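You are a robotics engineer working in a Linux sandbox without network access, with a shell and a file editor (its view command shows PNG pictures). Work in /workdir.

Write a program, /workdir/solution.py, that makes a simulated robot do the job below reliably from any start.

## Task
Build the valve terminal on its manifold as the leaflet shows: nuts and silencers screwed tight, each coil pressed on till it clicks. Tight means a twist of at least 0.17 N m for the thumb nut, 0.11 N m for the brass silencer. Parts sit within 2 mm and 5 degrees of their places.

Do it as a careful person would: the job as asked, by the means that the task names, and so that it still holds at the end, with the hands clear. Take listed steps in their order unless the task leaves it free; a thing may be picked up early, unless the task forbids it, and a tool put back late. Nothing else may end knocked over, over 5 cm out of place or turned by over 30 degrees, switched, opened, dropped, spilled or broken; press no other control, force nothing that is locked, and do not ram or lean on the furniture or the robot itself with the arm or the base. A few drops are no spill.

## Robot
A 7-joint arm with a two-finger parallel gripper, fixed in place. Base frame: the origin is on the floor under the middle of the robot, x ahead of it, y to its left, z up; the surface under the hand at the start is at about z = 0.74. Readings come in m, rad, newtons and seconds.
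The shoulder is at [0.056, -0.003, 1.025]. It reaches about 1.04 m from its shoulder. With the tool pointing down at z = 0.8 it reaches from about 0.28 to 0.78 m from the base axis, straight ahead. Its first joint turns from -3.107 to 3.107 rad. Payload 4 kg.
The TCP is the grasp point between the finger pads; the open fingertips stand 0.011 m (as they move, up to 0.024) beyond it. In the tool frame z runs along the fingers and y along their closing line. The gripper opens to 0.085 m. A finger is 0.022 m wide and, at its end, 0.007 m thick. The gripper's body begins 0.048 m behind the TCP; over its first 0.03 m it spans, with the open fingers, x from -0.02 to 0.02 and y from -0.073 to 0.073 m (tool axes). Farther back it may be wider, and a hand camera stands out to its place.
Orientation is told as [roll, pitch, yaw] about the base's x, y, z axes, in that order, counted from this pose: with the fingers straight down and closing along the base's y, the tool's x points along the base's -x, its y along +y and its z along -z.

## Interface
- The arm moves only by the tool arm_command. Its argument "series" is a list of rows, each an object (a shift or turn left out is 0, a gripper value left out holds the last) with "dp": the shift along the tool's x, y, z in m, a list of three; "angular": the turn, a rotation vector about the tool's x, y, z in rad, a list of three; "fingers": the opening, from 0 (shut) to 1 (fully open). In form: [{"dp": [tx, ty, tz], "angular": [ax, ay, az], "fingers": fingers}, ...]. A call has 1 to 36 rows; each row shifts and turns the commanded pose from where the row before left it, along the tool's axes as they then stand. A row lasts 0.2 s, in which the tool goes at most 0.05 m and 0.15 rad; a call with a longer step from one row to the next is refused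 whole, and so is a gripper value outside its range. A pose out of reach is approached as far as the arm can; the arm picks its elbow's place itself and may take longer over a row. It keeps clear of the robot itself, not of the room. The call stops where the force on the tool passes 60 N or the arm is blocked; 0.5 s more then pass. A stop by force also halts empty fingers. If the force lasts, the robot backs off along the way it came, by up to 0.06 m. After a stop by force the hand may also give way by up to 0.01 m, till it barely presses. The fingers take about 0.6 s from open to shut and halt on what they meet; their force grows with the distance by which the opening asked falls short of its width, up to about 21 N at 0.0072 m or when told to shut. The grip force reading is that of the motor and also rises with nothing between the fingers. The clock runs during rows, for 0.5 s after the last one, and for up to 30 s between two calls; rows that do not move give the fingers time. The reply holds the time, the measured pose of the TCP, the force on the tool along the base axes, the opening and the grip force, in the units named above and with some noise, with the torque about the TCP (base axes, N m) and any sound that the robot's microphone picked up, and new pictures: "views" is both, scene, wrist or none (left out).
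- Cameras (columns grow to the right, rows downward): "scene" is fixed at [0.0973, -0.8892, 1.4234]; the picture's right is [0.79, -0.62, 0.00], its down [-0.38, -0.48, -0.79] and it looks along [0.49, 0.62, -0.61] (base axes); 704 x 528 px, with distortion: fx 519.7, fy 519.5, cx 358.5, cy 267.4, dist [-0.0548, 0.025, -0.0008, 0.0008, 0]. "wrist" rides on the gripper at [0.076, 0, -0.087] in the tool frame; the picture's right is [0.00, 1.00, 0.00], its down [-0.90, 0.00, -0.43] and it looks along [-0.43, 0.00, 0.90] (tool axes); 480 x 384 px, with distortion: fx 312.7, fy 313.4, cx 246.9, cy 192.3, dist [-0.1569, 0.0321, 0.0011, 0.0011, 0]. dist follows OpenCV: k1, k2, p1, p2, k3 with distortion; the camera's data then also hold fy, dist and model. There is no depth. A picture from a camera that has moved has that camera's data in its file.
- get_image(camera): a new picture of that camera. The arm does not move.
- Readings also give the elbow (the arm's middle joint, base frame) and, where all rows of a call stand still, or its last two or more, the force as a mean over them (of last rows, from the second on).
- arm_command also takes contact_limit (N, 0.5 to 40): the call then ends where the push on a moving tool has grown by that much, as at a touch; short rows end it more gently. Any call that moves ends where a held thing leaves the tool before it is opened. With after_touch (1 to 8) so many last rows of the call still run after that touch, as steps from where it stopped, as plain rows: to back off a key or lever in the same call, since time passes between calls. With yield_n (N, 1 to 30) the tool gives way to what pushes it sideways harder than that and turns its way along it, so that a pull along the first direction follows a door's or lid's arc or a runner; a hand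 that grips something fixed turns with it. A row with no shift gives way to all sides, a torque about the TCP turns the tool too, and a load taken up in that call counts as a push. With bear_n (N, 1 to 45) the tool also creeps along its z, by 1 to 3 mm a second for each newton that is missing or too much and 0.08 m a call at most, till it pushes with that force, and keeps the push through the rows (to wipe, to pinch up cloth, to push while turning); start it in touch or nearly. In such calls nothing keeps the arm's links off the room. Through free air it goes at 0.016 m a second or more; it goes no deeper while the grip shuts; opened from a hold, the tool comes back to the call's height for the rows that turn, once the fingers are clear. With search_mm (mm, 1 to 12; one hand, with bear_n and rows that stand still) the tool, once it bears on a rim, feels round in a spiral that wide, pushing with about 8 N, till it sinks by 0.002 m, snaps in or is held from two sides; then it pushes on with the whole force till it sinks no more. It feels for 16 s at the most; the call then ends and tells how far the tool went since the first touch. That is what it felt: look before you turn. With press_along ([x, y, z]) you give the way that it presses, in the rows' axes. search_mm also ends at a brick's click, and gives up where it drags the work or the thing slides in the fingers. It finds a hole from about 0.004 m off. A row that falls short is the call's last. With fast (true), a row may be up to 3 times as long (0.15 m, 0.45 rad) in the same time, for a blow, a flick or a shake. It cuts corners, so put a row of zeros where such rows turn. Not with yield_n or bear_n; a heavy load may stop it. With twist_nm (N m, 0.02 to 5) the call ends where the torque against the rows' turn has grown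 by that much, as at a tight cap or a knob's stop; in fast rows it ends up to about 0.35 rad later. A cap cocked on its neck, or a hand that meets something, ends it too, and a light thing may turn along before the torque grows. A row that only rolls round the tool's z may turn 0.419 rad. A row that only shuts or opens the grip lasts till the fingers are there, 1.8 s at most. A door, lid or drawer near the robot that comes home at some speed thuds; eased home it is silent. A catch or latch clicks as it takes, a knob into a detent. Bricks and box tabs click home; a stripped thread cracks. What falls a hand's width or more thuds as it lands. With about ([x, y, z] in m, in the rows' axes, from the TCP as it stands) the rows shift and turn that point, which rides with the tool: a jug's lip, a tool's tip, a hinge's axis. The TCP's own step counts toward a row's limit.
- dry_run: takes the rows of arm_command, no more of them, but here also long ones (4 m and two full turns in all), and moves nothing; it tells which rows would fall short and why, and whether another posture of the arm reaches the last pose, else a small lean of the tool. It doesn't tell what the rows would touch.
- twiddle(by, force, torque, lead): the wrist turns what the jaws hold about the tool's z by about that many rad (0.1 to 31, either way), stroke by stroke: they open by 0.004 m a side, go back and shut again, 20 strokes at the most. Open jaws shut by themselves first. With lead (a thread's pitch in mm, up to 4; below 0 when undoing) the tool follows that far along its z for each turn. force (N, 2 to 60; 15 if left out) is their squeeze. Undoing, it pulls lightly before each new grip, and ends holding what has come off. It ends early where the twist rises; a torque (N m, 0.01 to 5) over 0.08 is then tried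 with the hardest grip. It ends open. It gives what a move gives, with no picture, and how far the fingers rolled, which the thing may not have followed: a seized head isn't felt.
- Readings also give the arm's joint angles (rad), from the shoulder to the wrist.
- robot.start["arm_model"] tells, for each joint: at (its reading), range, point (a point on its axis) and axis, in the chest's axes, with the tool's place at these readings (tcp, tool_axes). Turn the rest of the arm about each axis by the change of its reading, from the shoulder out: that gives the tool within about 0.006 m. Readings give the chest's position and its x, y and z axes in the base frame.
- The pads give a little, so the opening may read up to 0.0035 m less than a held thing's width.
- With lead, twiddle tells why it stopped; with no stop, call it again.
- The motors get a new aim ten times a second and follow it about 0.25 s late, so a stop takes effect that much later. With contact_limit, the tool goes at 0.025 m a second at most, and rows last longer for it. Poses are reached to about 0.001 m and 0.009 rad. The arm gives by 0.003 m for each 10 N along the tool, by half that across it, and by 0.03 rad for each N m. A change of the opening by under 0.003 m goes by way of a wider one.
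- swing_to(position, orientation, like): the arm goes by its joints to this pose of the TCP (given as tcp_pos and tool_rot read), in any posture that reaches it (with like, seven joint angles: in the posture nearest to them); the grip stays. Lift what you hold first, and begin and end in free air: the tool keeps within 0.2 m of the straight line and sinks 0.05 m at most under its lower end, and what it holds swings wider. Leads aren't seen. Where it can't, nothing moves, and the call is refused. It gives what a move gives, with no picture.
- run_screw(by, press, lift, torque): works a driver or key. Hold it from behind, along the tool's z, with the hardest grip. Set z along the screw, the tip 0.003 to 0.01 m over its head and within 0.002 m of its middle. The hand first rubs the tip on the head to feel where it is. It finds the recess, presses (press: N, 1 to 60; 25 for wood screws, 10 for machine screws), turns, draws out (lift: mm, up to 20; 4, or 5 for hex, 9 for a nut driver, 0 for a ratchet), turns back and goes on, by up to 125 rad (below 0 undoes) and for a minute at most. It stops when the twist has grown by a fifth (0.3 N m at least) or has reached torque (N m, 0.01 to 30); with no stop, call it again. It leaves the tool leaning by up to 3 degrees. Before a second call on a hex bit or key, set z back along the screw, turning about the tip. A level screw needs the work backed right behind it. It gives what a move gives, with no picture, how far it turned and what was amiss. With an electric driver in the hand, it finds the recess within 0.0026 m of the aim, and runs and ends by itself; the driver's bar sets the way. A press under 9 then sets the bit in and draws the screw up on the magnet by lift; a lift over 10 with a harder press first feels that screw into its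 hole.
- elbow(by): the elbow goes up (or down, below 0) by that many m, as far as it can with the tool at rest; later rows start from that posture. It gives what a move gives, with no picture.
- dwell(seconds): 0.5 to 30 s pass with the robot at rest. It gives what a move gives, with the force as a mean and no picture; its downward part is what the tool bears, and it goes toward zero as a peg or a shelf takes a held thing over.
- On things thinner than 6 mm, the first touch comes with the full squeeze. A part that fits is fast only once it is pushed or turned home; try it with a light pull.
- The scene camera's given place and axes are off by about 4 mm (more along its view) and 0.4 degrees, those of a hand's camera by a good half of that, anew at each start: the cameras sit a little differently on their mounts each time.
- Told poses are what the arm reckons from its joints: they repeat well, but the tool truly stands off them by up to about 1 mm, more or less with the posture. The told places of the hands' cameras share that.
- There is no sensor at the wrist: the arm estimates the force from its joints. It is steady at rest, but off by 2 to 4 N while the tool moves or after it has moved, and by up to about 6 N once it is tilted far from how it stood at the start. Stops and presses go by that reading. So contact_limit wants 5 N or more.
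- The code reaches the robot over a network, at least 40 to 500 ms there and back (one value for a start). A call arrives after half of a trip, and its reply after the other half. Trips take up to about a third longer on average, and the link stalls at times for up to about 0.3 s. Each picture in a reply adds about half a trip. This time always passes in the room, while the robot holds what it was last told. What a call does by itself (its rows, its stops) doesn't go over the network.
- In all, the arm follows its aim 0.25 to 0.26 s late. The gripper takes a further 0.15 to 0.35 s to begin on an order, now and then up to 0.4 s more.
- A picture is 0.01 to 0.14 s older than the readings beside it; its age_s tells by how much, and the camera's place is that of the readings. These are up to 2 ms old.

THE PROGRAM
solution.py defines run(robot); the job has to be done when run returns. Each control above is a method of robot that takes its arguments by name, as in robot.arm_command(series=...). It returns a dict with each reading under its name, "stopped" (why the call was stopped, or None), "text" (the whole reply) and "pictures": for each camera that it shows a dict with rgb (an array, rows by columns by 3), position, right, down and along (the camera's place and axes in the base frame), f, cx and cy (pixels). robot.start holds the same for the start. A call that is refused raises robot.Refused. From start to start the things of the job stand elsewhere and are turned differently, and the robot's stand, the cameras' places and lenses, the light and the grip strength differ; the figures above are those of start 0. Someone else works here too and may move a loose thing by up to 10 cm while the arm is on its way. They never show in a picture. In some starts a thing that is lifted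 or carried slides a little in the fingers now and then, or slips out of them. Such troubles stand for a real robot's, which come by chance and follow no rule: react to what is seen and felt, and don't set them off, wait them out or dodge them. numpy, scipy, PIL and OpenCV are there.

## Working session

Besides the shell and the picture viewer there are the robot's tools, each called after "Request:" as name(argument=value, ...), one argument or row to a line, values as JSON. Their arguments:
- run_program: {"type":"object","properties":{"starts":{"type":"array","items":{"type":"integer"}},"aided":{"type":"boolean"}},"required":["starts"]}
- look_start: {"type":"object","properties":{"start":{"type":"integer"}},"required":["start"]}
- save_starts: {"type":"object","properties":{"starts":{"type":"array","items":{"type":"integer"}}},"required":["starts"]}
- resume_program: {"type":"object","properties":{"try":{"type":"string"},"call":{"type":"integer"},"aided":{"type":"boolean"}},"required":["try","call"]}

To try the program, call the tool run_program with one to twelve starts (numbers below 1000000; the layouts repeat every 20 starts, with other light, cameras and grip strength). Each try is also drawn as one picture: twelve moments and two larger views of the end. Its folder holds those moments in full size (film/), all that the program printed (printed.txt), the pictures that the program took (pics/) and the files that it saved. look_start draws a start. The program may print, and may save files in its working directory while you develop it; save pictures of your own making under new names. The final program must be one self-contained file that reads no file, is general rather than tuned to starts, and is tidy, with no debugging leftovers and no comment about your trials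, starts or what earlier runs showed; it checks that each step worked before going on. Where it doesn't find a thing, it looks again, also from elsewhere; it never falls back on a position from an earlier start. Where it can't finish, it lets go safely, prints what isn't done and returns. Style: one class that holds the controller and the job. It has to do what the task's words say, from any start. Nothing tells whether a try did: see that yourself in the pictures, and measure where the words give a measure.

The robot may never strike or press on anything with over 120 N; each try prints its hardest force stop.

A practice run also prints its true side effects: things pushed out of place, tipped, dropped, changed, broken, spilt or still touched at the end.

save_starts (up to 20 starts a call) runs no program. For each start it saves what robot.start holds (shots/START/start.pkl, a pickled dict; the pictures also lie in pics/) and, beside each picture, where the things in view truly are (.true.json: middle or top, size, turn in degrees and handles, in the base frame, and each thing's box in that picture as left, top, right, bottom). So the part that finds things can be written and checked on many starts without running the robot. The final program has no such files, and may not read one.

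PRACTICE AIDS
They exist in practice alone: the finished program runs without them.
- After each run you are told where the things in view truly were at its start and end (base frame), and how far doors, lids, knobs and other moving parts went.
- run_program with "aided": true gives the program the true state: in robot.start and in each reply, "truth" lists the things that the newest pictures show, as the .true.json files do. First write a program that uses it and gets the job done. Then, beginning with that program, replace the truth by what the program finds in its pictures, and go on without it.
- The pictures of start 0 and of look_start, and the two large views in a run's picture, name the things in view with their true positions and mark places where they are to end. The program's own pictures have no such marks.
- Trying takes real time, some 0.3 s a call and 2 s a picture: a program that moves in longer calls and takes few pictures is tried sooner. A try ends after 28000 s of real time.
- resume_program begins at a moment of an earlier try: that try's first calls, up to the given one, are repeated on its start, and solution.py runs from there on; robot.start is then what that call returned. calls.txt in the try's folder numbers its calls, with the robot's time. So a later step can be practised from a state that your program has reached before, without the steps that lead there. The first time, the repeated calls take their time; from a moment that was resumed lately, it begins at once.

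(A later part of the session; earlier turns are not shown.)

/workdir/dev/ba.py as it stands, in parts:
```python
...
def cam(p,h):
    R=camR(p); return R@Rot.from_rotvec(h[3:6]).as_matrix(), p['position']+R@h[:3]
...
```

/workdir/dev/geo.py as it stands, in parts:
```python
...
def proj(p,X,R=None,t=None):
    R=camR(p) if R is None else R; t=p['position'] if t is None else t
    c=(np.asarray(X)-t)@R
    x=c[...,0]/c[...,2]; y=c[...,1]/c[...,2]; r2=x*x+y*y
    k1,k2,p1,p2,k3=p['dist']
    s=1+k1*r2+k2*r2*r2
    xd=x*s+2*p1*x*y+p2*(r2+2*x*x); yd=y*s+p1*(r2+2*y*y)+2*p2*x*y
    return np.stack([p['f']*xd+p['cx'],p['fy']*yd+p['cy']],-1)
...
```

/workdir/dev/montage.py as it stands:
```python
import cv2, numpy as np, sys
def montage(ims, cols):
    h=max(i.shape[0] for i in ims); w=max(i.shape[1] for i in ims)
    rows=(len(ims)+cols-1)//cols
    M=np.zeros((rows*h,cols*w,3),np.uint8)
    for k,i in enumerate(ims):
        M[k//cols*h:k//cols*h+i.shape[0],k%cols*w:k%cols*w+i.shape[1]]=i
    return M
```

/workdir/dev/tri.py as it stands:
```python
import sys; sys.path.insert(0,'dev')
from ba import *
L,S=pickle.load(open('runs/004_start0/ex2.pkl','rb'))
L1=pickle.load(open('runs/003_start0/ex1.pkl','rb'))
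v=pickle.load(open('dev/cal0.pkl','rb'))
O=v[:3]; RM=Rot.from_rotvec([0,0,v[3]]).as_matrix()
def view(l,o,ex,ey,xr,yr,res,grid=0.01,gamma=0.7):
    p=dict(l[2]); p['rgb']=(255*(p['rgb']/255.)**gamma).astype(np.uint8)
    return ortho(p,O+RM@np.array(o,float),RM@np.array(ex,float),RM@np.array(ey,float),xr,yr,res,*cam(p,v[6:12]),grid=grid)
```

View /workdir/dev/a.png

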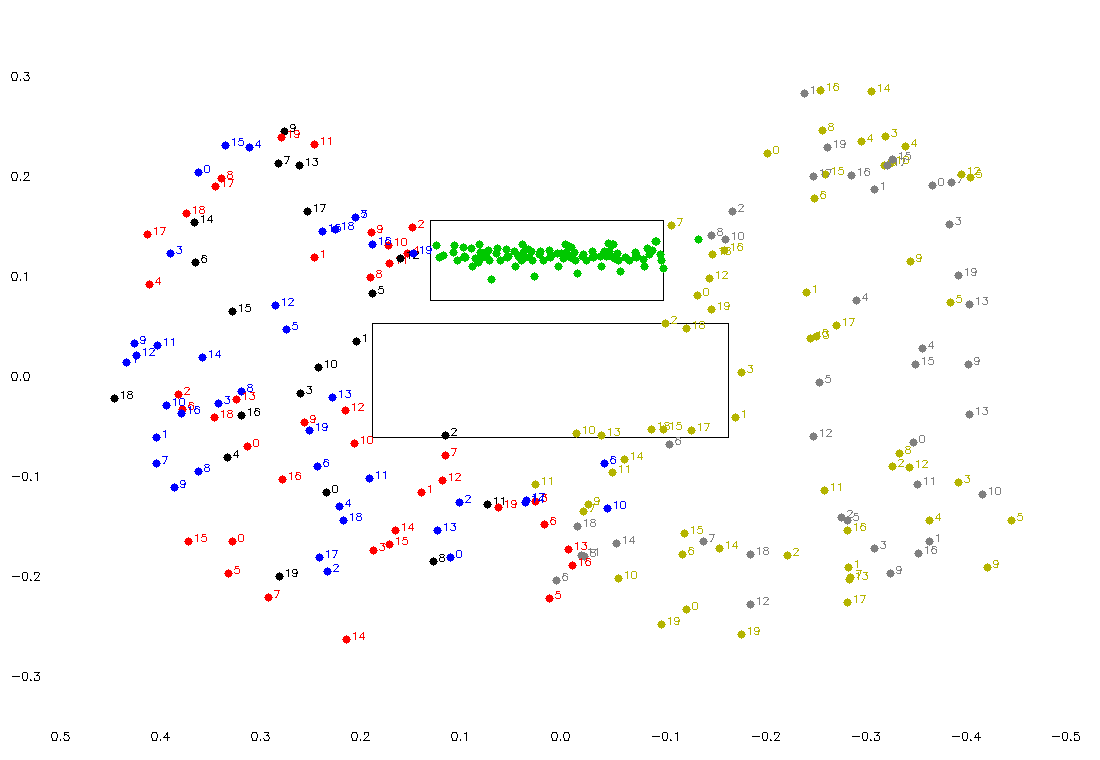

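```bash
cd /workdir; python3 -c "
import sys; sys.path.insert(0,'dev')
from tri import *
import tri
tri.O[:]=[0.5604,-0.1905,0.7755]
sc=pickle.load(open('shots/0/start.pkl','rb'))['pictures']['scene']
def T(obs):
    f=lambda X:np.concatenate([(proj(p,X,*cam(p,v[6:12])) if p is not sc else proj(p,X))-np.array(u) for p,u in obs])
    s=least_squares(f,[0.85,-0.2,0.85]); print(s.x-O,s.fun)
T([(L1[0][2],(75,39)),(L1[4][2],(118,36)),(sc,(449,283))])
T([(L1[0][2],(38,343)),(L1[3][2],(105,373)),(sc,(518,152))])
T([(L1[6][2],(466,70)),(sc,(336,203))])
a=view(L1[11],[0,0,-0.026],[0,1,0],[1,0,0],(-0.38,-0.16),(-0.10,0.17),0.0004)
b=view(L1[12],[0,0,-0.026],[0,1,0],[1,0,0],(-0.38,-0.16),(-0.10,0.17),0.0004)
c=view(L1[10],[0,0,-0.016],[0,1,0],[1,0,0],(-0.13,0.13),(0.02,0.2),0.0005)
cv2.imwrite('dev/a.png',montage([a,b,c],3))
"
```

```text
[ 0.195  -0.1615 -0.0372] [ 0.9034  1.1999 -0.7714 -0.2208 -1.6182  1.0848]
[ 0.3254 -0.1699  0.2309] [ 16.1486   0.6842 -12.4631  -0.8024  -4.1029  -3.2602]
[ 0.2634  0.3228 -0.0937] [ 0.0473 -0.059   0.2052 -0.0668]
```

View /workdir/dev/a.png

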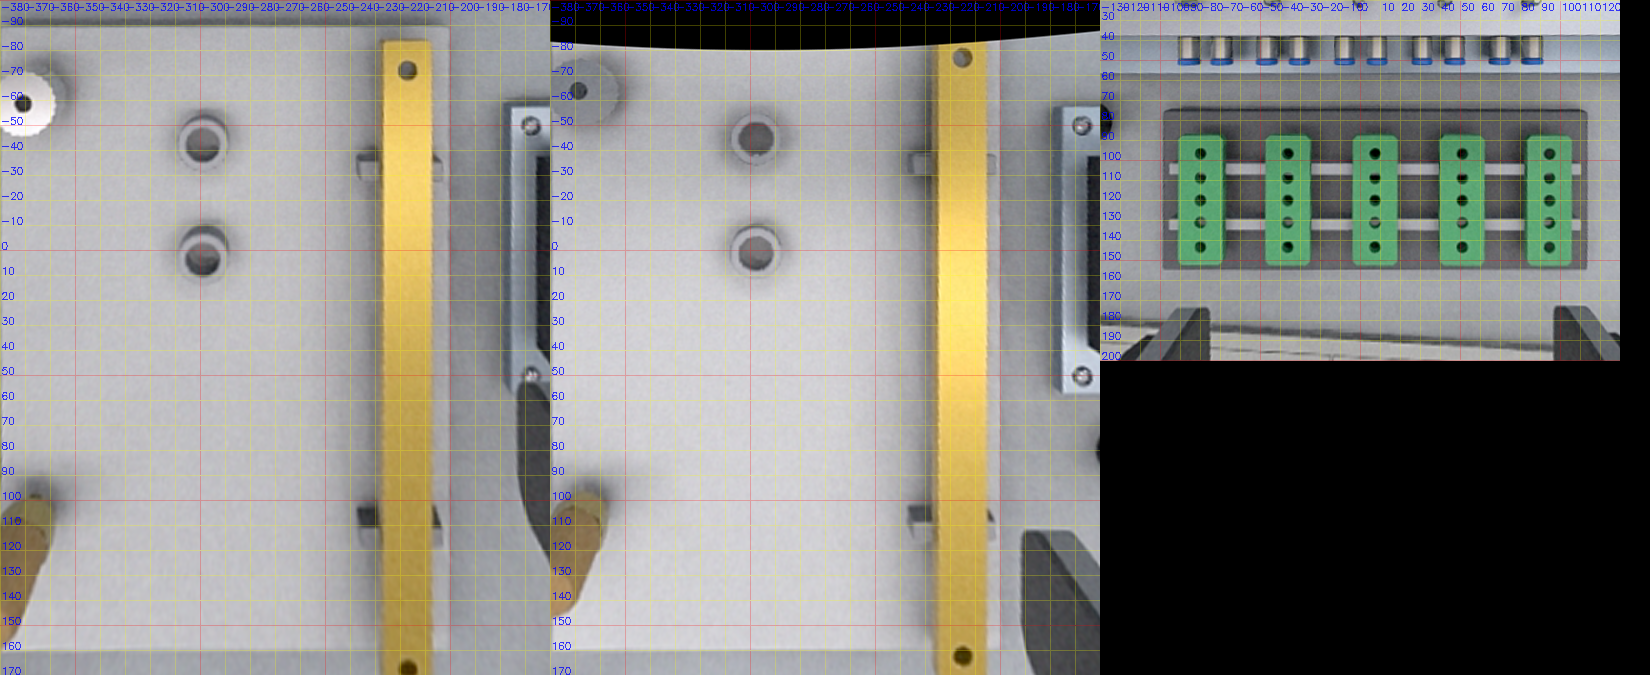

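```bash
cd /workdir; python3 -c "
import sys; sys.path.insert(0,'dev')
from ba import *
D={0:([(386,90),(518,152),(449,283),(336,203)],(0.56,-0.19)),2:([(62,184),(229,61),(302,190),(173,320)],(0.56,0.16)),11:([(518,28),(687,193),(533,322),(429,165)],(0.56,0.21)),19:([(456,89),(625,178),(517,351),(383,228)],(0.56,0.26)),12:([(68,160),(241,24),(314,160),(178,298)],(0.56,0.21)),16:([(79,184),(257,57),(322,184),(180,311)],(0.56,0.11)),4:([(382,88),(534,155),(464,291),(334,207)],(0.56,0.11)),18:([(556,80),(686,193),(549,337),(468,199)],(0.56,-0.19)),13:([(424,29),(606,133),(521,272),(366,160)],(0.61,0.11))}
for s,(uv,M) in D.items():
    sc=pickle.load(open(f'shots/{s}/start.pkl','rb'))['pictures']['scene']
    def f(q):
        x,y,a,l,W,H=q
        P=np.array([[H*np.sin(l),W/2,H*np.cos(l)],[H*np.sin(l),-W/2,H*np.cos(l)],[0,-W/2,0],[0,W/2,0]])
        return (proj(sc,Rot.from_rotvec([0,0,a]).apply(P)+[x+M[0],y+M[1],0.74])-uv).ravel()
    r=least_squares(f,[0.2,0,0,0.6,0.33,0.26]); print(s,r.x,np.abs(r.fun).max())
"
```

```text
0 [ 0.2033  0.0405 -0.0356  0.5263  0.4087  0.2963] 1.523254554881504
2 [ 0.2083  0.0041 -0.0108  0.5329  0.4167  0.2983] 1.73671703315091
11 [ 0.1779 -0.0332 -0.0233  0.5413  0.4051  0.3137] 4.471451922338929
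19 [ 0.207  -0.0195  0.0533  0.5198  0.4098  0.2984] 0.33125833628423607
12 [0.2147 0.0186 0.0048 0.513  0.4162 0.303 ] 1.0447098456927506
16 [ 0.2012  0.0113 -0.029   0.5181  0.4146  0.2993] 0.60758794838722
4 [0.2049 0.0094 0.0258 0.5292 0.4149 0.3002] 1.3299089019885741
18 [0.1975 0.044  0.0363 0.5189 0.4248 0.3028] 0.41745829562927383
13 [ 0.2102 -0.0074  0.0609  0.5327  0.423   0.2979] 1.6466186726333945
```

```bash
cd /workdir; df -h . | tail -1
mkdir -p src; cat > src/1_head.py <<'E'
"""Builds the pneumatic valve terminal on its manifold, in the order of the leaflet.

The wrist camera is calibrated on the manifold's hole pattern.  Parts are found by fitting
their shapes to the pictures, gripped where a model of the hand clears everything around
them, measured again in the fingers and fed onto their seats by touch.  A part that lies,
stands on its head or is only reached with a leaning hand is first stood on a free spot.

Lengths are in millimetres and angles in radians; a pose is a 4 x 4 matrix.
"""
from types import SimpleNamespace as Record

import cv2
import numpy as np
from numpy.lib.stride_tricks import sliding_window_view
from numpy.linalg import inv, norm
from scipy.optimize import least_squares
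from scipy.spatial.transform import Rotation

X, Y, Z = np.eye(3)
PI = np.pi


# ---------------------------------------------------------------------------- geometry

def shift(x=0.0, y=0.0, z=0.0):
    pose = np.eye(4)
    pose[:3, 3] = x, y, z
    return pose


def turn(rotation_vector):
    pose = np.eye(4)
    pose[:3, :3] = cv2.Rodrigues(np.array(rotation_vector, float))[0]
    return pose


def rotation_of(pose):
    return Rotation.from_matrix(pose[:3, :3]).as_rotvec()


def turn_onto(a, b):
    """The shortest rotation vector that takes the unit vector a to b."""
    axis = np.cross(a, b)
    return axis / max(norm(axis), 1e-12) * np.arctan2(norm(axis), a @ b)


def moved_to(pose, position):
    pose = pose.copy()
    pose[:3, 3] = position
    return pose


def apply(pose, points):
    return np.asarray(points, float) @ pose[:3, :3].T + pose[:3, 3]


def unit(vectors):
    return vectors / np.maximum(norm(vectors, axis=-1, keepdims=True), 1e-12)


def wrap(angle):
    return (angle + PI) % (2 * PI) - PI


def ramp(value, low, high):
    return np.clip((value - low) / (high - low), 0, 1)


def box(x, y, z, colour=None, rounded=False):
    """A solid block; each extent is a (from, to) pair, or one number for both ways."""
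    low, high = np.array([sorted(e) if np.ndim(e) else (-e, e) for e in (x, y, z)], float).T
    return Record(pose=shift(*(low + high) / 2), half=(high - low) / 2, colour=colour,
                  rounded=rounded)


def rod(radius, z, colour=None, x=0.0, y=0.0):
    """A solid upright cylinder."""
    return box((x - radius, x + radius), (y - radius, y + radius), z, colour, rounded=True)


def spot(radius, z, colour=None, x=0.0):
    """A hole's mouth or a round mark on a level face."""
    return rod(radius, (z - 0.02, z + 0.02), colour, x)


def placed(pose, solids):
    return [Record(**{**vars(s), "pose": pose @ s.pose}) for s in solids]


def distance(solids, points, far=60.0):
    """Signed distance from each point to the nearest solid, at most `far`."""
    flat = points.reshape(-1, 3)
    nearest = np.full(len(flat), far)
    low, high = flat.min(0) - far, flat.max(0) + far
    for s in solids:
        centre, axes = s.pose[:3, 3], s.pose[:3, :3]
        extent = np.abs(axes) @ s.half
        if (centre + extent < low).any() or (centre - extent > high).any():
            continue
        x, y, z = np.abs(axes.T @ (flat - centre).T)
        if s.rounded:
            side = np.hypot(x, y) - s.half[0]
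        else:
            side = _outside(x - s.half[0], y - s.half[1])
        nearest = np.minimum(nearest, _outside(side, z - s.half[2]))
    return nearest.reshape(points.shape[:-1])


def _outside(a, b):
    return np.where((a > 0) & (b > 0), np.sqrt(a * a + b * b), np.maximum(a, b))


def skin(solids, spacing):
    """Points spread over the surfaces of the solids."""
    points = []
    for s in solids:
        ticks = [np.linspace(-1, 1, int(2 * h / spacing) + 2) for h in s.half]
        grid = np.stack(np.meshgrid(*ticks), -1).reshape(-1, 3)
        grid = grid[np.abs(grid).max(1) == 1]
        if s.rounded:
            grid[:, :2] = unit(grid[:, :2]) * np.abs(grid[:, :2]).max(1, keepdims=True)
        points.append(apply(s.pose, grid * s.half))
    return np.concatenate(points)


# ---------------------------------------------------------------------------- the robot

DOWN = turn(PI * Y)
SHOULDER = np.array([60.0, 0.0, 1025.0])
UPPER_ARM, FOREARM, HAND_LENGTH = 420.8, 314.3, 309.5
REACH = 724.0
FULLY_OPEN = 85.0
CAMERA_AT = np.array([76.0, 0.0, -87.0])
CAMERA_SIGHT = unit(np.array([-0.31, 0.0, 0.95]))
ROW_SHIFT, ROW_TURN, ROWS_PER_CALL = 46.0, 0.145, 36


def fingertip(opening):
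    """How far the fingertips stand beyond the TCP."""
    return np.sqrt(57.15 ** 2 - (opening / 2 - 5.5) ** 2) - 32.4


def finger_solids(opening):
    pad, tip = opening / 2, fingertip(opening)
    solids = []
    for side in (-1, 1):
        solids += [box(11, (side * pad, side * (pad + 7)), (tip - 38, tip)),
                   box(8, (side * (pad + 7), side * (pad + 13.5)), (tip - 38, tip - 6.5)),
                   box(14, (side * pad, side * (pad + 20)), (tip - 45, tip - 38)),
                   box(18, (side * pad, side * (pad + 33)), (tip - 56, tip - 45)),
                   box(20, (0, side * min(pad + 43, 74)), (-50, tip - 56))]
    return solids


HAND_BODY = [box(20, 74, (-100, -50)), rod(40, (-200, -100)), rod(48, (-350, -200)),
             box((-57, -30), 22, (-121, -83)), box((37, 100), 16, (-125, -82)),
             box((37, 81), 50, (-168, -136))]


# ---------------------------------------------------------------------------- the parts
# A part's frame lies in the middle of its foot, with z up and x along its length.

def valve_shape(colour):
    return [box(32, 11, (0, 26), colour), rod(3.8, (26, 46), x=19), spot(3, 26, "yellow", -26)]


SHAPES = {
    "seal plate": [box(32, 11, (0, 4), "green")]
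    + [spot(2.8, z, x=x) for x in (-23, -11, 0, 11, 23) for z in (0, 4)],
    "blue valve": valve_shape("blue"),
    "red valve": valve_shape("red"),
    "blanking block": [box(32, 11, (0, 26), "dark")],
    "clamp bar": [box(121, 9, (0, 8), "yellow")]
    + [spot(3.4, z, x=x) for x in (-110, 110) for z in (0, 8)],
    "thumb nut": [rod(12, (6, 18)), rod(6.8, (0, 6)), spot(3, 18, "dark"), spot(3.3, 0, "dark")],
    "solenoid coil": [rod(11, (0, 14.5), "dark"), rod(11, (14.5, 20), "yellow"),
                      rod(11, (20, 27), "dark"), rod(4, (27, 31))],
    "brass silencer": [rod(10, (17, 42), "brown"), rod(10.3, (8, 17)), rod(5, (0, 8))],
}


# ---------------------------------------------------------------------------- the station
# The station's frame lies in the middle of the manifold's top face, with x towards the
# fittings at its back and y towards valve place 1.

TABLE_HEIGHT = 740.0
TABLE, BOARD = -34.0, -26.0
PLACES = (76, 38, 0, -38, -76)
VALVE_ORDER = ("blue valve", "red valve", "blanking block", "blue valve", "red valve")
AIR_HOLES = np.array([(x, y, 0.0) for y in PLACES for x in (-11, 0, 11)])
STUDS = ((-10, 110), (-10, -110))
PORTS = ((18, 148), (18, -148))
MANIFOLD = ([box(57, 178, (TABLE, BOARD)), box(38, 166, (BOARD, 0)),
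             box((38, 53), 90, (BOARD, -8))]
            + [box((x - 2.5, x + 2.5), (y - 2.5, y + 2.5), (0, 12))
               for y in PLACES for x in (-23, 23)]
            + [rod(3.5, (0, 48), x=x, y=y) for x, y in STUDS])
LEAFLET = [box(1, 207, (0, 300))]
LEAFLET_POSE = shift(205, 0, TABLE) @ turn(0.524 * Y)
NEIGHBOURS = [box((-110, 170), (-900, -470), (TABLE, 0)),
              box((70, 170), (-900, -480), (TABLE, 90))]
E
cat > src/2_arm.py <<'E'


class ValveTerminalJob:
    """The arm's controller, its eyes and the assembly job."""

    def __init__(self, robot):
        self.robot = robot
        self._note(robot.start)
        self.aim = self.tool.copy()
        self.mount = np.eye(4)
        self.white = None
        self.station = None
        self.fixtures = {}
        self.parts = []
        self.held = None

    # ------------------------------------------------------------------------ moving

    def _note(self, reply):
        self.reply = reply
        attitude = turn(Rotation.from_euler("xyz", reply["tool_rot"]).as_rotvec()) @ DOWN
        self.tool = moved_to(attitude, 1000 * np.array(reply["tcp_pos"]))
        self.opening = float(np.clip(1000 * reply["width"], 0, FULLY_OPEN))
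        return reply

    def _follow(self, poses, opening=None, **options):
        """Sends one row for each pose; False if the arm was stopped on the way."""
        for first in range(0, len(poses), ROWS_PER_CALL):
            rows = []
            for pose in poses[first:first + ROWS_PER_CALL]:
                step = inv(self.aim) @ pose
                rows.append({"dp": (step[:3, 3] / 1000).tolist(),
                             "angular": rotation_of(step).tolist()})
                self.aim = pose
            if opening is not None:
                rows[0]["fingers"] = opening / FULLY_OPEN
            if self._note(self.robot.arm_command(series=rows, **options))["stopped"]:
                self.aim = self.tool.copy()
                return False
        lag = inv(self.aim) @ self.tool
        if norm(self.reply["contact_force"]) < 4:
            gain = 1.0 if norm(lag[:3, 3]) > 3 or norm(rotation_of(lag)) > 0.02 else 0.4
            self.aim = self.aim @ shift(*gain * lag[:3, 3]) @ turn(gain * rotation_of(lag))
        return True

    @staticmethod
    def _wrist(tool):
        """The wrist's distance from the shoulder, its bend and its roll, with the elbow up."""
        wrist = apply(tool, -HAND_LENGTH * Z) - SHOULDER
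        span = norm(wrist)
        along = wrist / span
        above = unit(Z - along * along[2])
        forward = min((span ** 2 + UPPER_ARM ** 2 - FOREARM ** 2) / (2 * span), UPPER_ARM)
        elbow = forward * along + np.sqrt(UPPER_ARM ** 2 - forward ** 2) * above
        forearm = unit(wrist - elbow)
        hinge = unit(np.cross(forearm, tool[:3, 2]))
        return (span, np.arccos(forearm @ tool[:3, 2]),
                np.arctan2(-hinge @ tool[:3, 0], -hinge @ tool[:3, 1]))

    def _reaches(self, tool):
        span, bend, roll = self._wrist(tool)
        return 250 < span <= REACH and 0.2 < bend < 1.98 and abs(roll) < 2.85

    @staticmethod
    def _within_reach(tool):
        """The pose, drawn in level towards the robot as far as the arm's length asks."""
        wrist = apply(tool, -HAND_LENGTH * Z) - SHOULDER
        excess = norm(wrist[:2]) - np.sqrt(max(REACH ** 2 - wrist[2] ** 2, 0))
        return shift(*-max(excess, 0) * unit(wrist[:2])) @ tool

    @staticmethod
    def _lean_and_yaw(tool):
        lean = turn_onto(-Z, tool[:3, 2])
        level = turn(-lean) @ tool
        return lean, np.arctan2(-level[0, 1], level[1, 1])

    def _line(self, start, goal, stride=ROW_SHIFT):
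        """Poses along a straight line, turning the way round that the wrist's roll allows."""
        (lean0, yaw0), (lean1, yaw1) = self._lean_and_yaw(start), self._lean_and_yaw(goal)
        travel = goal[:3, 3] - start[:3, 3]

        def between(share, spin):
            attitude = turn(lean0 + share * (lean1 - lean0)) @ turn((yaw0 + share * spin) * Z)
            return moved_to(attitude @ DOWN, start[:3, 3] + share * travel)

        spin = wrap(yaw1 - yaw0)
        if abs(spin) > 0.05 or norm(travel[:2]) > 20:
            rolls = [self._wrist(between(s, spin))[2] for s in np.linspace(0, 1, 9)]
            roll = np.unwrap([self.reply["joint angles"][6]] + rolls)[-1]
            spin -= roll - wrap(roll)
        count = int(max(norm(travel) / stride, (abs(spin) + norm(lean1 - lean0)) / ROW_TURN)) + 1
        return [between(k / count, spin) for k in range(1, count + 1)]

    def _slide(self, goal, stride=ROW_SHIFT, **options):
        return self._follow(self._line(self.aim, goal, stride), **options)

    def _obstacles(self, without=None):
        solids = [s for group in self.fixtures.values() for s in group]
        for part in self.parts:
            if part is not without and part is not self.held:
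                solids += placed(part.pose, SHAPES[part.kind])
        return solids

    def _hand_points(self, opening, spacing=5.0):
        return np.concatenate([skin(finger_solids(opening), spacing), skin(HAND_BODY, 14)])

    def _travel(self, goal, opening=None, **options):
        """Goes to a pose: straight if that is free, else over the top, else round the front."""
        points = self._hand_points(max(self.opening, opening or 0), 11)
        if self.held:
            points = np.vstack([points, skin(placed(self.held.grip, SHAPES[self.held.kind]), 11)])
        solids = self._obstacles()

        def room(pose):
            return distance(solids, apply(pose, points), 15.0).min()

        def raised(pose, height, back=0.0):
            inwards = -back * unit(pose[:2, 3])
            return self._within_reach(shift(*inwards, max(height - pose[2, 3], 0)) @ pose)

        def rows(corners):
            poses = [self.aim]
            for corner in corners:
                if norm(corner - poses[-1]) > 1e-6 or corner is goal:
                    poses += [self._within_reach(p) for p in self._line(poses[-1], corner, 42)]
            return poses

        needed = min(14.0, room(self.aim) - 0.5, room(goal) - 0.5)
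        routes = [[goal]]
        for height, back in ((90, 0), (165, 0), (165, 100), (220, 200)):
            height += TABLE_HEIGHT
            routes.append([raised(self.aim, height), raised(self.aim, height, back),
                           raised(goal, height, back), raised(goal, height), goal])
        for corners in routes:
            poses = rows(corners)
            halfway = [(a + b) / 2 for a, b in zip(poses, poses[1:])]
            if all(room(p) >= needed for p in poses[1:-1] + halfway):
                break
        path = [poses[0]]
        for pose in poses[1:]:
            far = norm(pose[:3, 3] - path[-1][:3, 3]) > ROW_SHIFT
            path += self._line(path[-1], pose) if far else [pose]
        return self._follow(path[1:], opening, **options)

    def _raise_elbow(self):
        if abs(self.reply["joint angles"][2]) > 0.6 and abs(self._wrist(self.tool)[2]) < 2.6:
            self._note(self.robot.elbow(by=0.3))

    # ------------------------------------------------------------------------ seeing

    def _view(self, picture, on_wrist=True):
        told = np.eye(4)
        u, _, v = np.linalg.svd(np.array([picture[k] for k in ("right", "down", "along")]).T)
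        told[:3, :3], told[:3, 3] = u @ v, 1000 * np.array(picture["position"])
        lens = np.array([[picture["f"], 0, picture["cx"]],
                         [0, picture.get("fy", picture["f"]), picture["cy"]], [0, 0, 1]])
        return Record(rgb=np.asarray(picture["rgb"]), told=told, lens=lens, tool=self.tool,
                      pose=told @ self.mount if on_wrist else told, opening=self.opening,
                      dist=np.array(picture.get("dist", np.zeros(5)), float), on_wrist=on_wrist)

    def _snap(self):
        """A wrist picture with the arm at rest."""
        self._note(self.robot.dwell(seconds=0.5))
        return self._view(self.robot.get_image(camera="wrist")["pictures"]["wrist"])

    @staticmethod
    def _project(view, points, pose=None):
        pose = view.pose if pose is None else pose
        local = (points - pose[:3, 3]) @ pose[:3, :3]
        x, y = np.moveaxis(local[..., :2] / np.maximum(local[..., 2:], 1.0), -1, 0)
        r2 = np.minimum(x * x + y * y, 2.0)
        k1, k2, p1, p2, k3 = view.dist
        radial = 1 + r2 * (k1 + r2 * (k2 + r2 * k3))
        bent = np.stack([x * (radial + 2 * p1 * y + 2 * p2 * x) + p2 * r2,
                         y * (radial + 2 * p2 * x + 2 * p1 * y) + p1 * r2], -1)
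        return np.clip(bent * np.diag(view.lens)[:2] + view.lens[:2, 2], -3000, 3000)

    @staticmethod
    def _at_height(view, pixels, height):
        """Where the rays through the pixels meet a level plane."""
        flat = cv2.undistortPoints(np.array(pixels, float).reshape(-1, 1, 2), view.lens, view.dist)
        rays = np.c_[flat[:, 0], np.ones(len(flat))] @ view.pose[:3, :3].T
        return view.pose[:3, 3] + rays * (height - view.pose[2, 3]) / np.minimum(rays[:, 2:], -0.05)

    def _look(self, target, span, unlike=(), yaws=None, leans=(0.0, 0.3, 0.55, 0.8)):
        """Looks at a point from about `span` away, from another side than the views `unlike`."""
        outwards = unit(np.r_[target[:2] - SHOULDER[:2], 0])
        roll_now = self.reply["joint angles"][6]
        solids, points = self._obstacles(), self._hand_points(FULLY_OPEN, 11)
        if yaws is None:
            yaws = self._lean_and_yaw(self.aim)[1] + np.arange(16) * PI / 8
        options = []
        for yaw in yaws:
            for lean in leans:
                attitude = turn(lean * np.cross(outwards, Z)) @ turn(yaw * Z) @ DOWN
                sight = apply(attitude, CAMERA_SIGHT)
                alike = max([sight @ unit(target - v.pose[:3, 3]) for v in unlike], default=0)
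                for extra in (0, 30, 70):
                    eye = target - (span + extra) * sight
                    tool = moved_to(attitude, eye - apply(attitude, CAMERA_AT))
                    if self._reaches(tool):
                        cost = (0.4 * abs(self._wrist(tool)[2] - roll_now) + lean + extra / 50
                                + 4 * (1 + sight[2]) + 3 * ramp(alike, 0.87, 1.0))
                        options.append((cost, tool, eye))
        options.sort(key=lambda option: option[0])
        around = target + 13 * np.array([X, -X, Y, -Y])
        exposed = around[distance(solids, around) > 0]
        best = None
        for cost, tool, eye in options:
            if best and cost > best[0]:
                break
            if distance(solids, apply(tool, points), 15.0).min() < 15:
                continue
            if len(exposed):
                rays = exposed[:, None] + np.linspace(0.08, 0.9, 40)[:, None] * (eye - exposed)[:, None]
                cost += 3 * np.mean(distance(solids, rays, 1.0).min(1) < 0)
            if not best or cost < best[0]:
                best = cost, tool
        if not best:
            return None
        self._travel(best[1], None if self.held else FULLY_OPEN)
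        self._raise_elbow()
        return self._snap()

    # ------------------------------------------------------------------------ the manifold

    @staticmethod
    def _dark_dots(view):
        """Centres of small round dark spots on a bright ground."""
        grey = cv2.cvtColor(view.rgb, cv2.COLOR_RGB2GRAY).astype(np.float32)
        disc = cv2.getStructuringElement(cv2.MORPH_ELLIPSE, (19, 19))
        ground = cv2.morphologyEx(grey, cv2.MORPH_CLOSE, disc)
        depth = 1 - grey / np.maximum(ground, 1)
        mask = (depth > 0.5) & (ground > 0.45 * np.median(grey))
        _, labels, stats, _ = cv2.connectedComponentsWithStats(mask.astype(np.uint8))
        dots = []
        for label, (_, _, w, h, area) in enumerate(stats):
            if 5 <= area <= 200 and area > 0.55 * w * h and max(w, h) <= 2 * min(w, h):
                rows, cols = np.nonzero(cv2.dilate((labels == label).astype(np.uint8), None))
                weights = ramp(depth[rows, cols], 0.15, 0.7)
                dots.append(np.average(np.c_[cols, rows], axis=0, weights=weights))
        return np.array(dots).reshape(-1, 2)

    def _match_manifold(self, view):
        """The station's pose from the pattern of air holes and the two ports, or None."""
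        dots = self._dark_dots(view)
        if len(dots) < 10:
            return None
        dots = self._at_height(view, dots, TABLE_HEIGHT - TABLE)
        grey = cv2.GaussianBlur(view.rgb.mean(2).astype(np.float32), (0, 0), 1.5)
        ports = np.array([(side * x, y, 0) for side in (1, -1) for x, y in PORTS])
        best = 9.0, None
        for a, b in np.argwhere(np.abs(norm(dots[:, None] - dots, axis=2) - 152) < 5):
            across = dots[a] - dots[b]
            pose = shift(*(dots[a] + dots[b]) / 2) @ turn(np.arctan2(-across[0], across[1]) * Z)
            misses = norm(apply(pose, AIR_HOLES)[:, None] - dots, axis=2).min(1)
            shade = self._sample(grey, self._project(view, apply(pose, ports))) + 1
            score = np.exp(-(misses / 2.5) ** 2).sum() + 2 * np.clip(
                np.log(shade[2:] / shade[:2]), -0.7, 0.7).sum()
            if score > best[0]:
                best = score, pose
        return best[1]

    @staticmethod
    def _sample(image, pixels):
        grid = pixels.reshape(len(pixels), -1, 2).astype(np.float32)
        values = cv2.remap(image, grid, None, cv2.INTER_LINEAR, borderMode=cv2.BORDER_REPLICATE)
        return values.reshape(pixels.shape[:-1] + image.shape[2:])

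    def _calibrate(self, views):
        """Fits the station's pose and the camera's true mount; tells the holes' mean miss."""
        dots = [self._dark_dots(view) for view in views]

        def poses(p):
            return shift(*p[:3]) @ turn(p[3] * Z), shift(*p[4:7]) @ turn(p[7:])

        def predicted(p):
            station, mount = poses(p)
            return [self._project(v, apply(station, AIR_HOLES), v.told @ mount) for v in views]

        p = np.r_[self.station[:3, 3], rotation_of(self.station)[2],
                  self.mount[:3, 3], rotation_of(self.mount)]
        for gate in (12.0, 5.0, 2.5):
            matches = []
            for holes, found in zip(predicted(p), dots):
                offsets = np.r_[found, [(-99, -99)]][None] - holes[:, None]
                trials = offsets.reshape(-1, 2)
                trials = np.r_[[(0, 0)], trials[norm(trials, axis=1) < gate]]
                misses = norm(offsets[None] - trials[:, None, None], axis=3)
                misses = misses[np.minimum(misses.min(2), 3).sum(1).argmin()]
                seen = misses.min(1) < 2.5
                matches.append((seen, found[misses.argmin(1)[seen]]))

            def residuals(p):
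                errors = [(holes[seen] - found).ravel()
                          for holes, (seen, found) in zip(predicted(p), matches)]
                priors = np.r_[(p[2] - TABLE_HEIGHT + TABLE) / 1.0, p[4:7] / 3, p[7:] / 0.004]
                return np.concatenate(errors + [priors])

            fit = least_squares(residuals, p, loss="soft_l1", x_scale="jac")
            p = fit.x
        self.station, self.mount = poses(p)
        for view in views:
            view.pose = view.told @ self.mount
        return np.sqrt(np.mean(fit.fun[:-7] ** 2)) if len(fit.fun) > 7 + 16 * len(views) else np.inf

    def _station_hints(self):
        """Where to look for the manifold: by the green seal plates, then all along the bench."""
        view = self._view(self.robot.start["pictures"]["scene"], on_wrist=False)
        rgb = view.rgb / np.median(view.rgb, axis=(0, 1))
        rows, cols = np.nonzero(rgb[..., 1] > 1.4 * rgb[..., [0, 2]].max(2) + 0.05)
        hints = []
        if len(rows):
            green = self._at_height(view, np.c_[cols, rows][::len(rows) // 600 + 1], TABLE_HEIGHT + 20)
            close = norm(green[:, None] - green, axis=2) < 110
            rack = green[close[close.sum(1).argmax()]].mean(0)
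            hints.append(rack - 120 * unit(np.r_[rack[:2], 0]))
        return hints + [np.array([560 * np.cos(a), 560 * np.sin(a), TABLE_HEIGHT])
                        for a in (0, 0.4, -0.4, 0.8, -0.8, 1.2, -1.2)]

    def _find_station(self):
        for hint in self._station_hints():
            yaw = np.arctan2(hint[1], hint[0]) + PI
            first = self._look(hint, 350, yaws=yaw + np.array([PI / 2, -PI / 2]))
            self.station = first and self._match_manifold(first)
            if self.station is None:
                continue
            self.fixtures = {"table": [box(2000, 2000, (0, TABLE_HEIGHT))],
                             "manifold": placed(self.station, MANIFOLD),
                             "neighbours": placed(self.station, NEIGHBOURS),
                             "leaflet": placed(self.station @ shift(-15) @ LEAFLET_POSE,
                                               [box((0, 40), 260, (0, 310))])}
            side = np.sign(self.reply["joint angles"][6])
            views = [first]
            for spin, lean in ((0.75, 0.55), (0.5, 0.0), (0.0, 0.0), (-0.5, 0.0)):
                views.append(self._look(self.station[:3, 3], 200, leans=(lean,),
                                        yaws=yaw + side * spin * PI * np.array([1, 0.8])))
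            views = [view for view in views if view]
            if len(views) > 2 and self._calibrate(views) < 0.8:
                self.fixtures["manifold"] = placed(self.station, MANIFOLD)
                return views
        return None
E
cat > dev/collect.py <<'E'


import pickle
class Dev(ValveTerminalJob):
    def __init__(s,robot):
        s.truth={}; s.log=[]; super().__init__(robot); s.tag='cal'; s.add(robot.start)
    def add(s,r):
        for t in r.get('truth',[]): s.truth[(t['name'],tuple(t['centre']))]=t
    def _snap(s):
        s._note(s.robot.dwell(seconds=0.5))
        r=s.robot.get_image(camera='wrist'); s.add(r)
        v=s._view(r['pictures']['wrist']); v.tag=s.tag; s.log.append(v)
        print(s.tag,s.reply['time'],s.tool[:3,3].round(),'q',np.round(s.reply['joint angles'],2),np.round(s._wrist(s.tool),2),'lag',round(norm(s.tool[:3,3]-s.aim[:3,3]),1))
        return v
    def _note(s,r):
        if r['stopped'] or 'reach' in r['text']: print('!!',r['stopped'],[l for l in r['text'].split('\n') if 'reach' in l])
        return super()._note(r)
def run(robot):
    j=Dev(robot); np.set_printoptions(precision=3,suppress=True)
    views=j._find_station()
    print('station',j.station[:3,3],rotation_of(j.station),j.mount[:3,3],rotation_of(j.mount)*1000,j._calibrate(views))
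    j.tag='survey'
    for x,y in ((-170,0),(-170,190),(-170,380),(20,400),(200,350),(60,210),(60,-200),(210,-330),(20,-380),(-170,-380),(-170,-190)):
        if not j._look(apply(j.station,(x,y,TABLE)),310): print('no look',x,y)
    T=[t for t in j.truth.values() if t['name'] in SHAPES and t['name'] not in('seal plate',)]
    for t in T:
        c=np.array(t['centre'])*1000
        j.fixtures[str(c)]=[] if t['name']=='clamp bar' else []
    pos=j.tool[:3,3]
    while T:
        t=min(T,key=lambda t:norm(np.array(t['centre'])*1000-pos)); T.remove(t); pos=np.array(t['centre'])*1000
        j.tag=t['name']; v=j._look(np.r_[pos[:2],752],205)
        if not v: print('no look',t); continue
        if t['name']=='thumb nut' or t['tilt']>2: j._look(np.r_[pos[:2],752],205,unlike=[v])
    sc=j._view(robot.start['pictures']['scene'],False); sc.tag='scene'
    for v in j.log+[sc]: v.rgb=cv2.imencode('.png',v.rgb)[1]
    pickle.dump(dict(views=j.log,scene=sc,truth=list(j.truth.values()),station=j.station,mount=j.mount),open('data.pkl','wb'))
    print('-'*1600)
E
cat src/1_head.py src/2_arm.py dev/collect.py > solution.py; python3 -c "
import solution as S, pickle, numpy as np
class R: pass
for s in (0,1,9,12,19):
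    r=R(); r.start=pickle.load(open(f'shots/{s}/start.pkl','rb')); j=S.ValveTerminalJob(r)
    print(s,j._wrist(j.tool),r.start['joint angles'],j._station_hints()[0].round(), (lambda p:None if p is None else (p[:3,3].round(),S.rotation_of(p).round(2)))(j._match_manifold(j._view(r.start['pictures']['wrist']))))
"
```

```text
/dev/vda        252G  1.6G   80G   2% /
0 (np.float64(566.2857582550005), np.float64(1.4504681397001289), np.float64(2.2537805497991363)) [-0.883, 0.288, 0.014, 1.4, -0.003, 1.452, -2.246] [ 557. -166.  760.] None
1 (np.float64(530.0693350874017), np.float64(1.3867335066798772), np.float64(-2.6628479966431193)) [-0.045, 0.267, -0.686, 1.534, 0.171, 1.401, 2.491] [575. 125. 760.] (array([562., 158., 774.]), array([0.  , 0.  , 0.01]))
9 (np.float64(564.098049987766), np.float64(1.4138266276370188), np.float64(1.8083656853339338)) [-1.335, 0.318, 0.0, 1.408, 0.0, 1.415, -1.806] [ 410. -467.  760.] None
12 (np.float64(515.461175027128), np.float64(1.2988838859191314), np.float64(-3.101696858204893)) [-0.801, 0.817, -1.702, 1.58, 0.81, 1.66, 2.274] [576. 159. 760.] None
19 (np.float64(530.1417357650688), np.float64(1.2703231089539087), np.float64(-1.9799052927051801)) [1.126, 0.321, -0.047, 1.548, 0.016, 1.272, 1.969] [575. 197. 760.] None
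```

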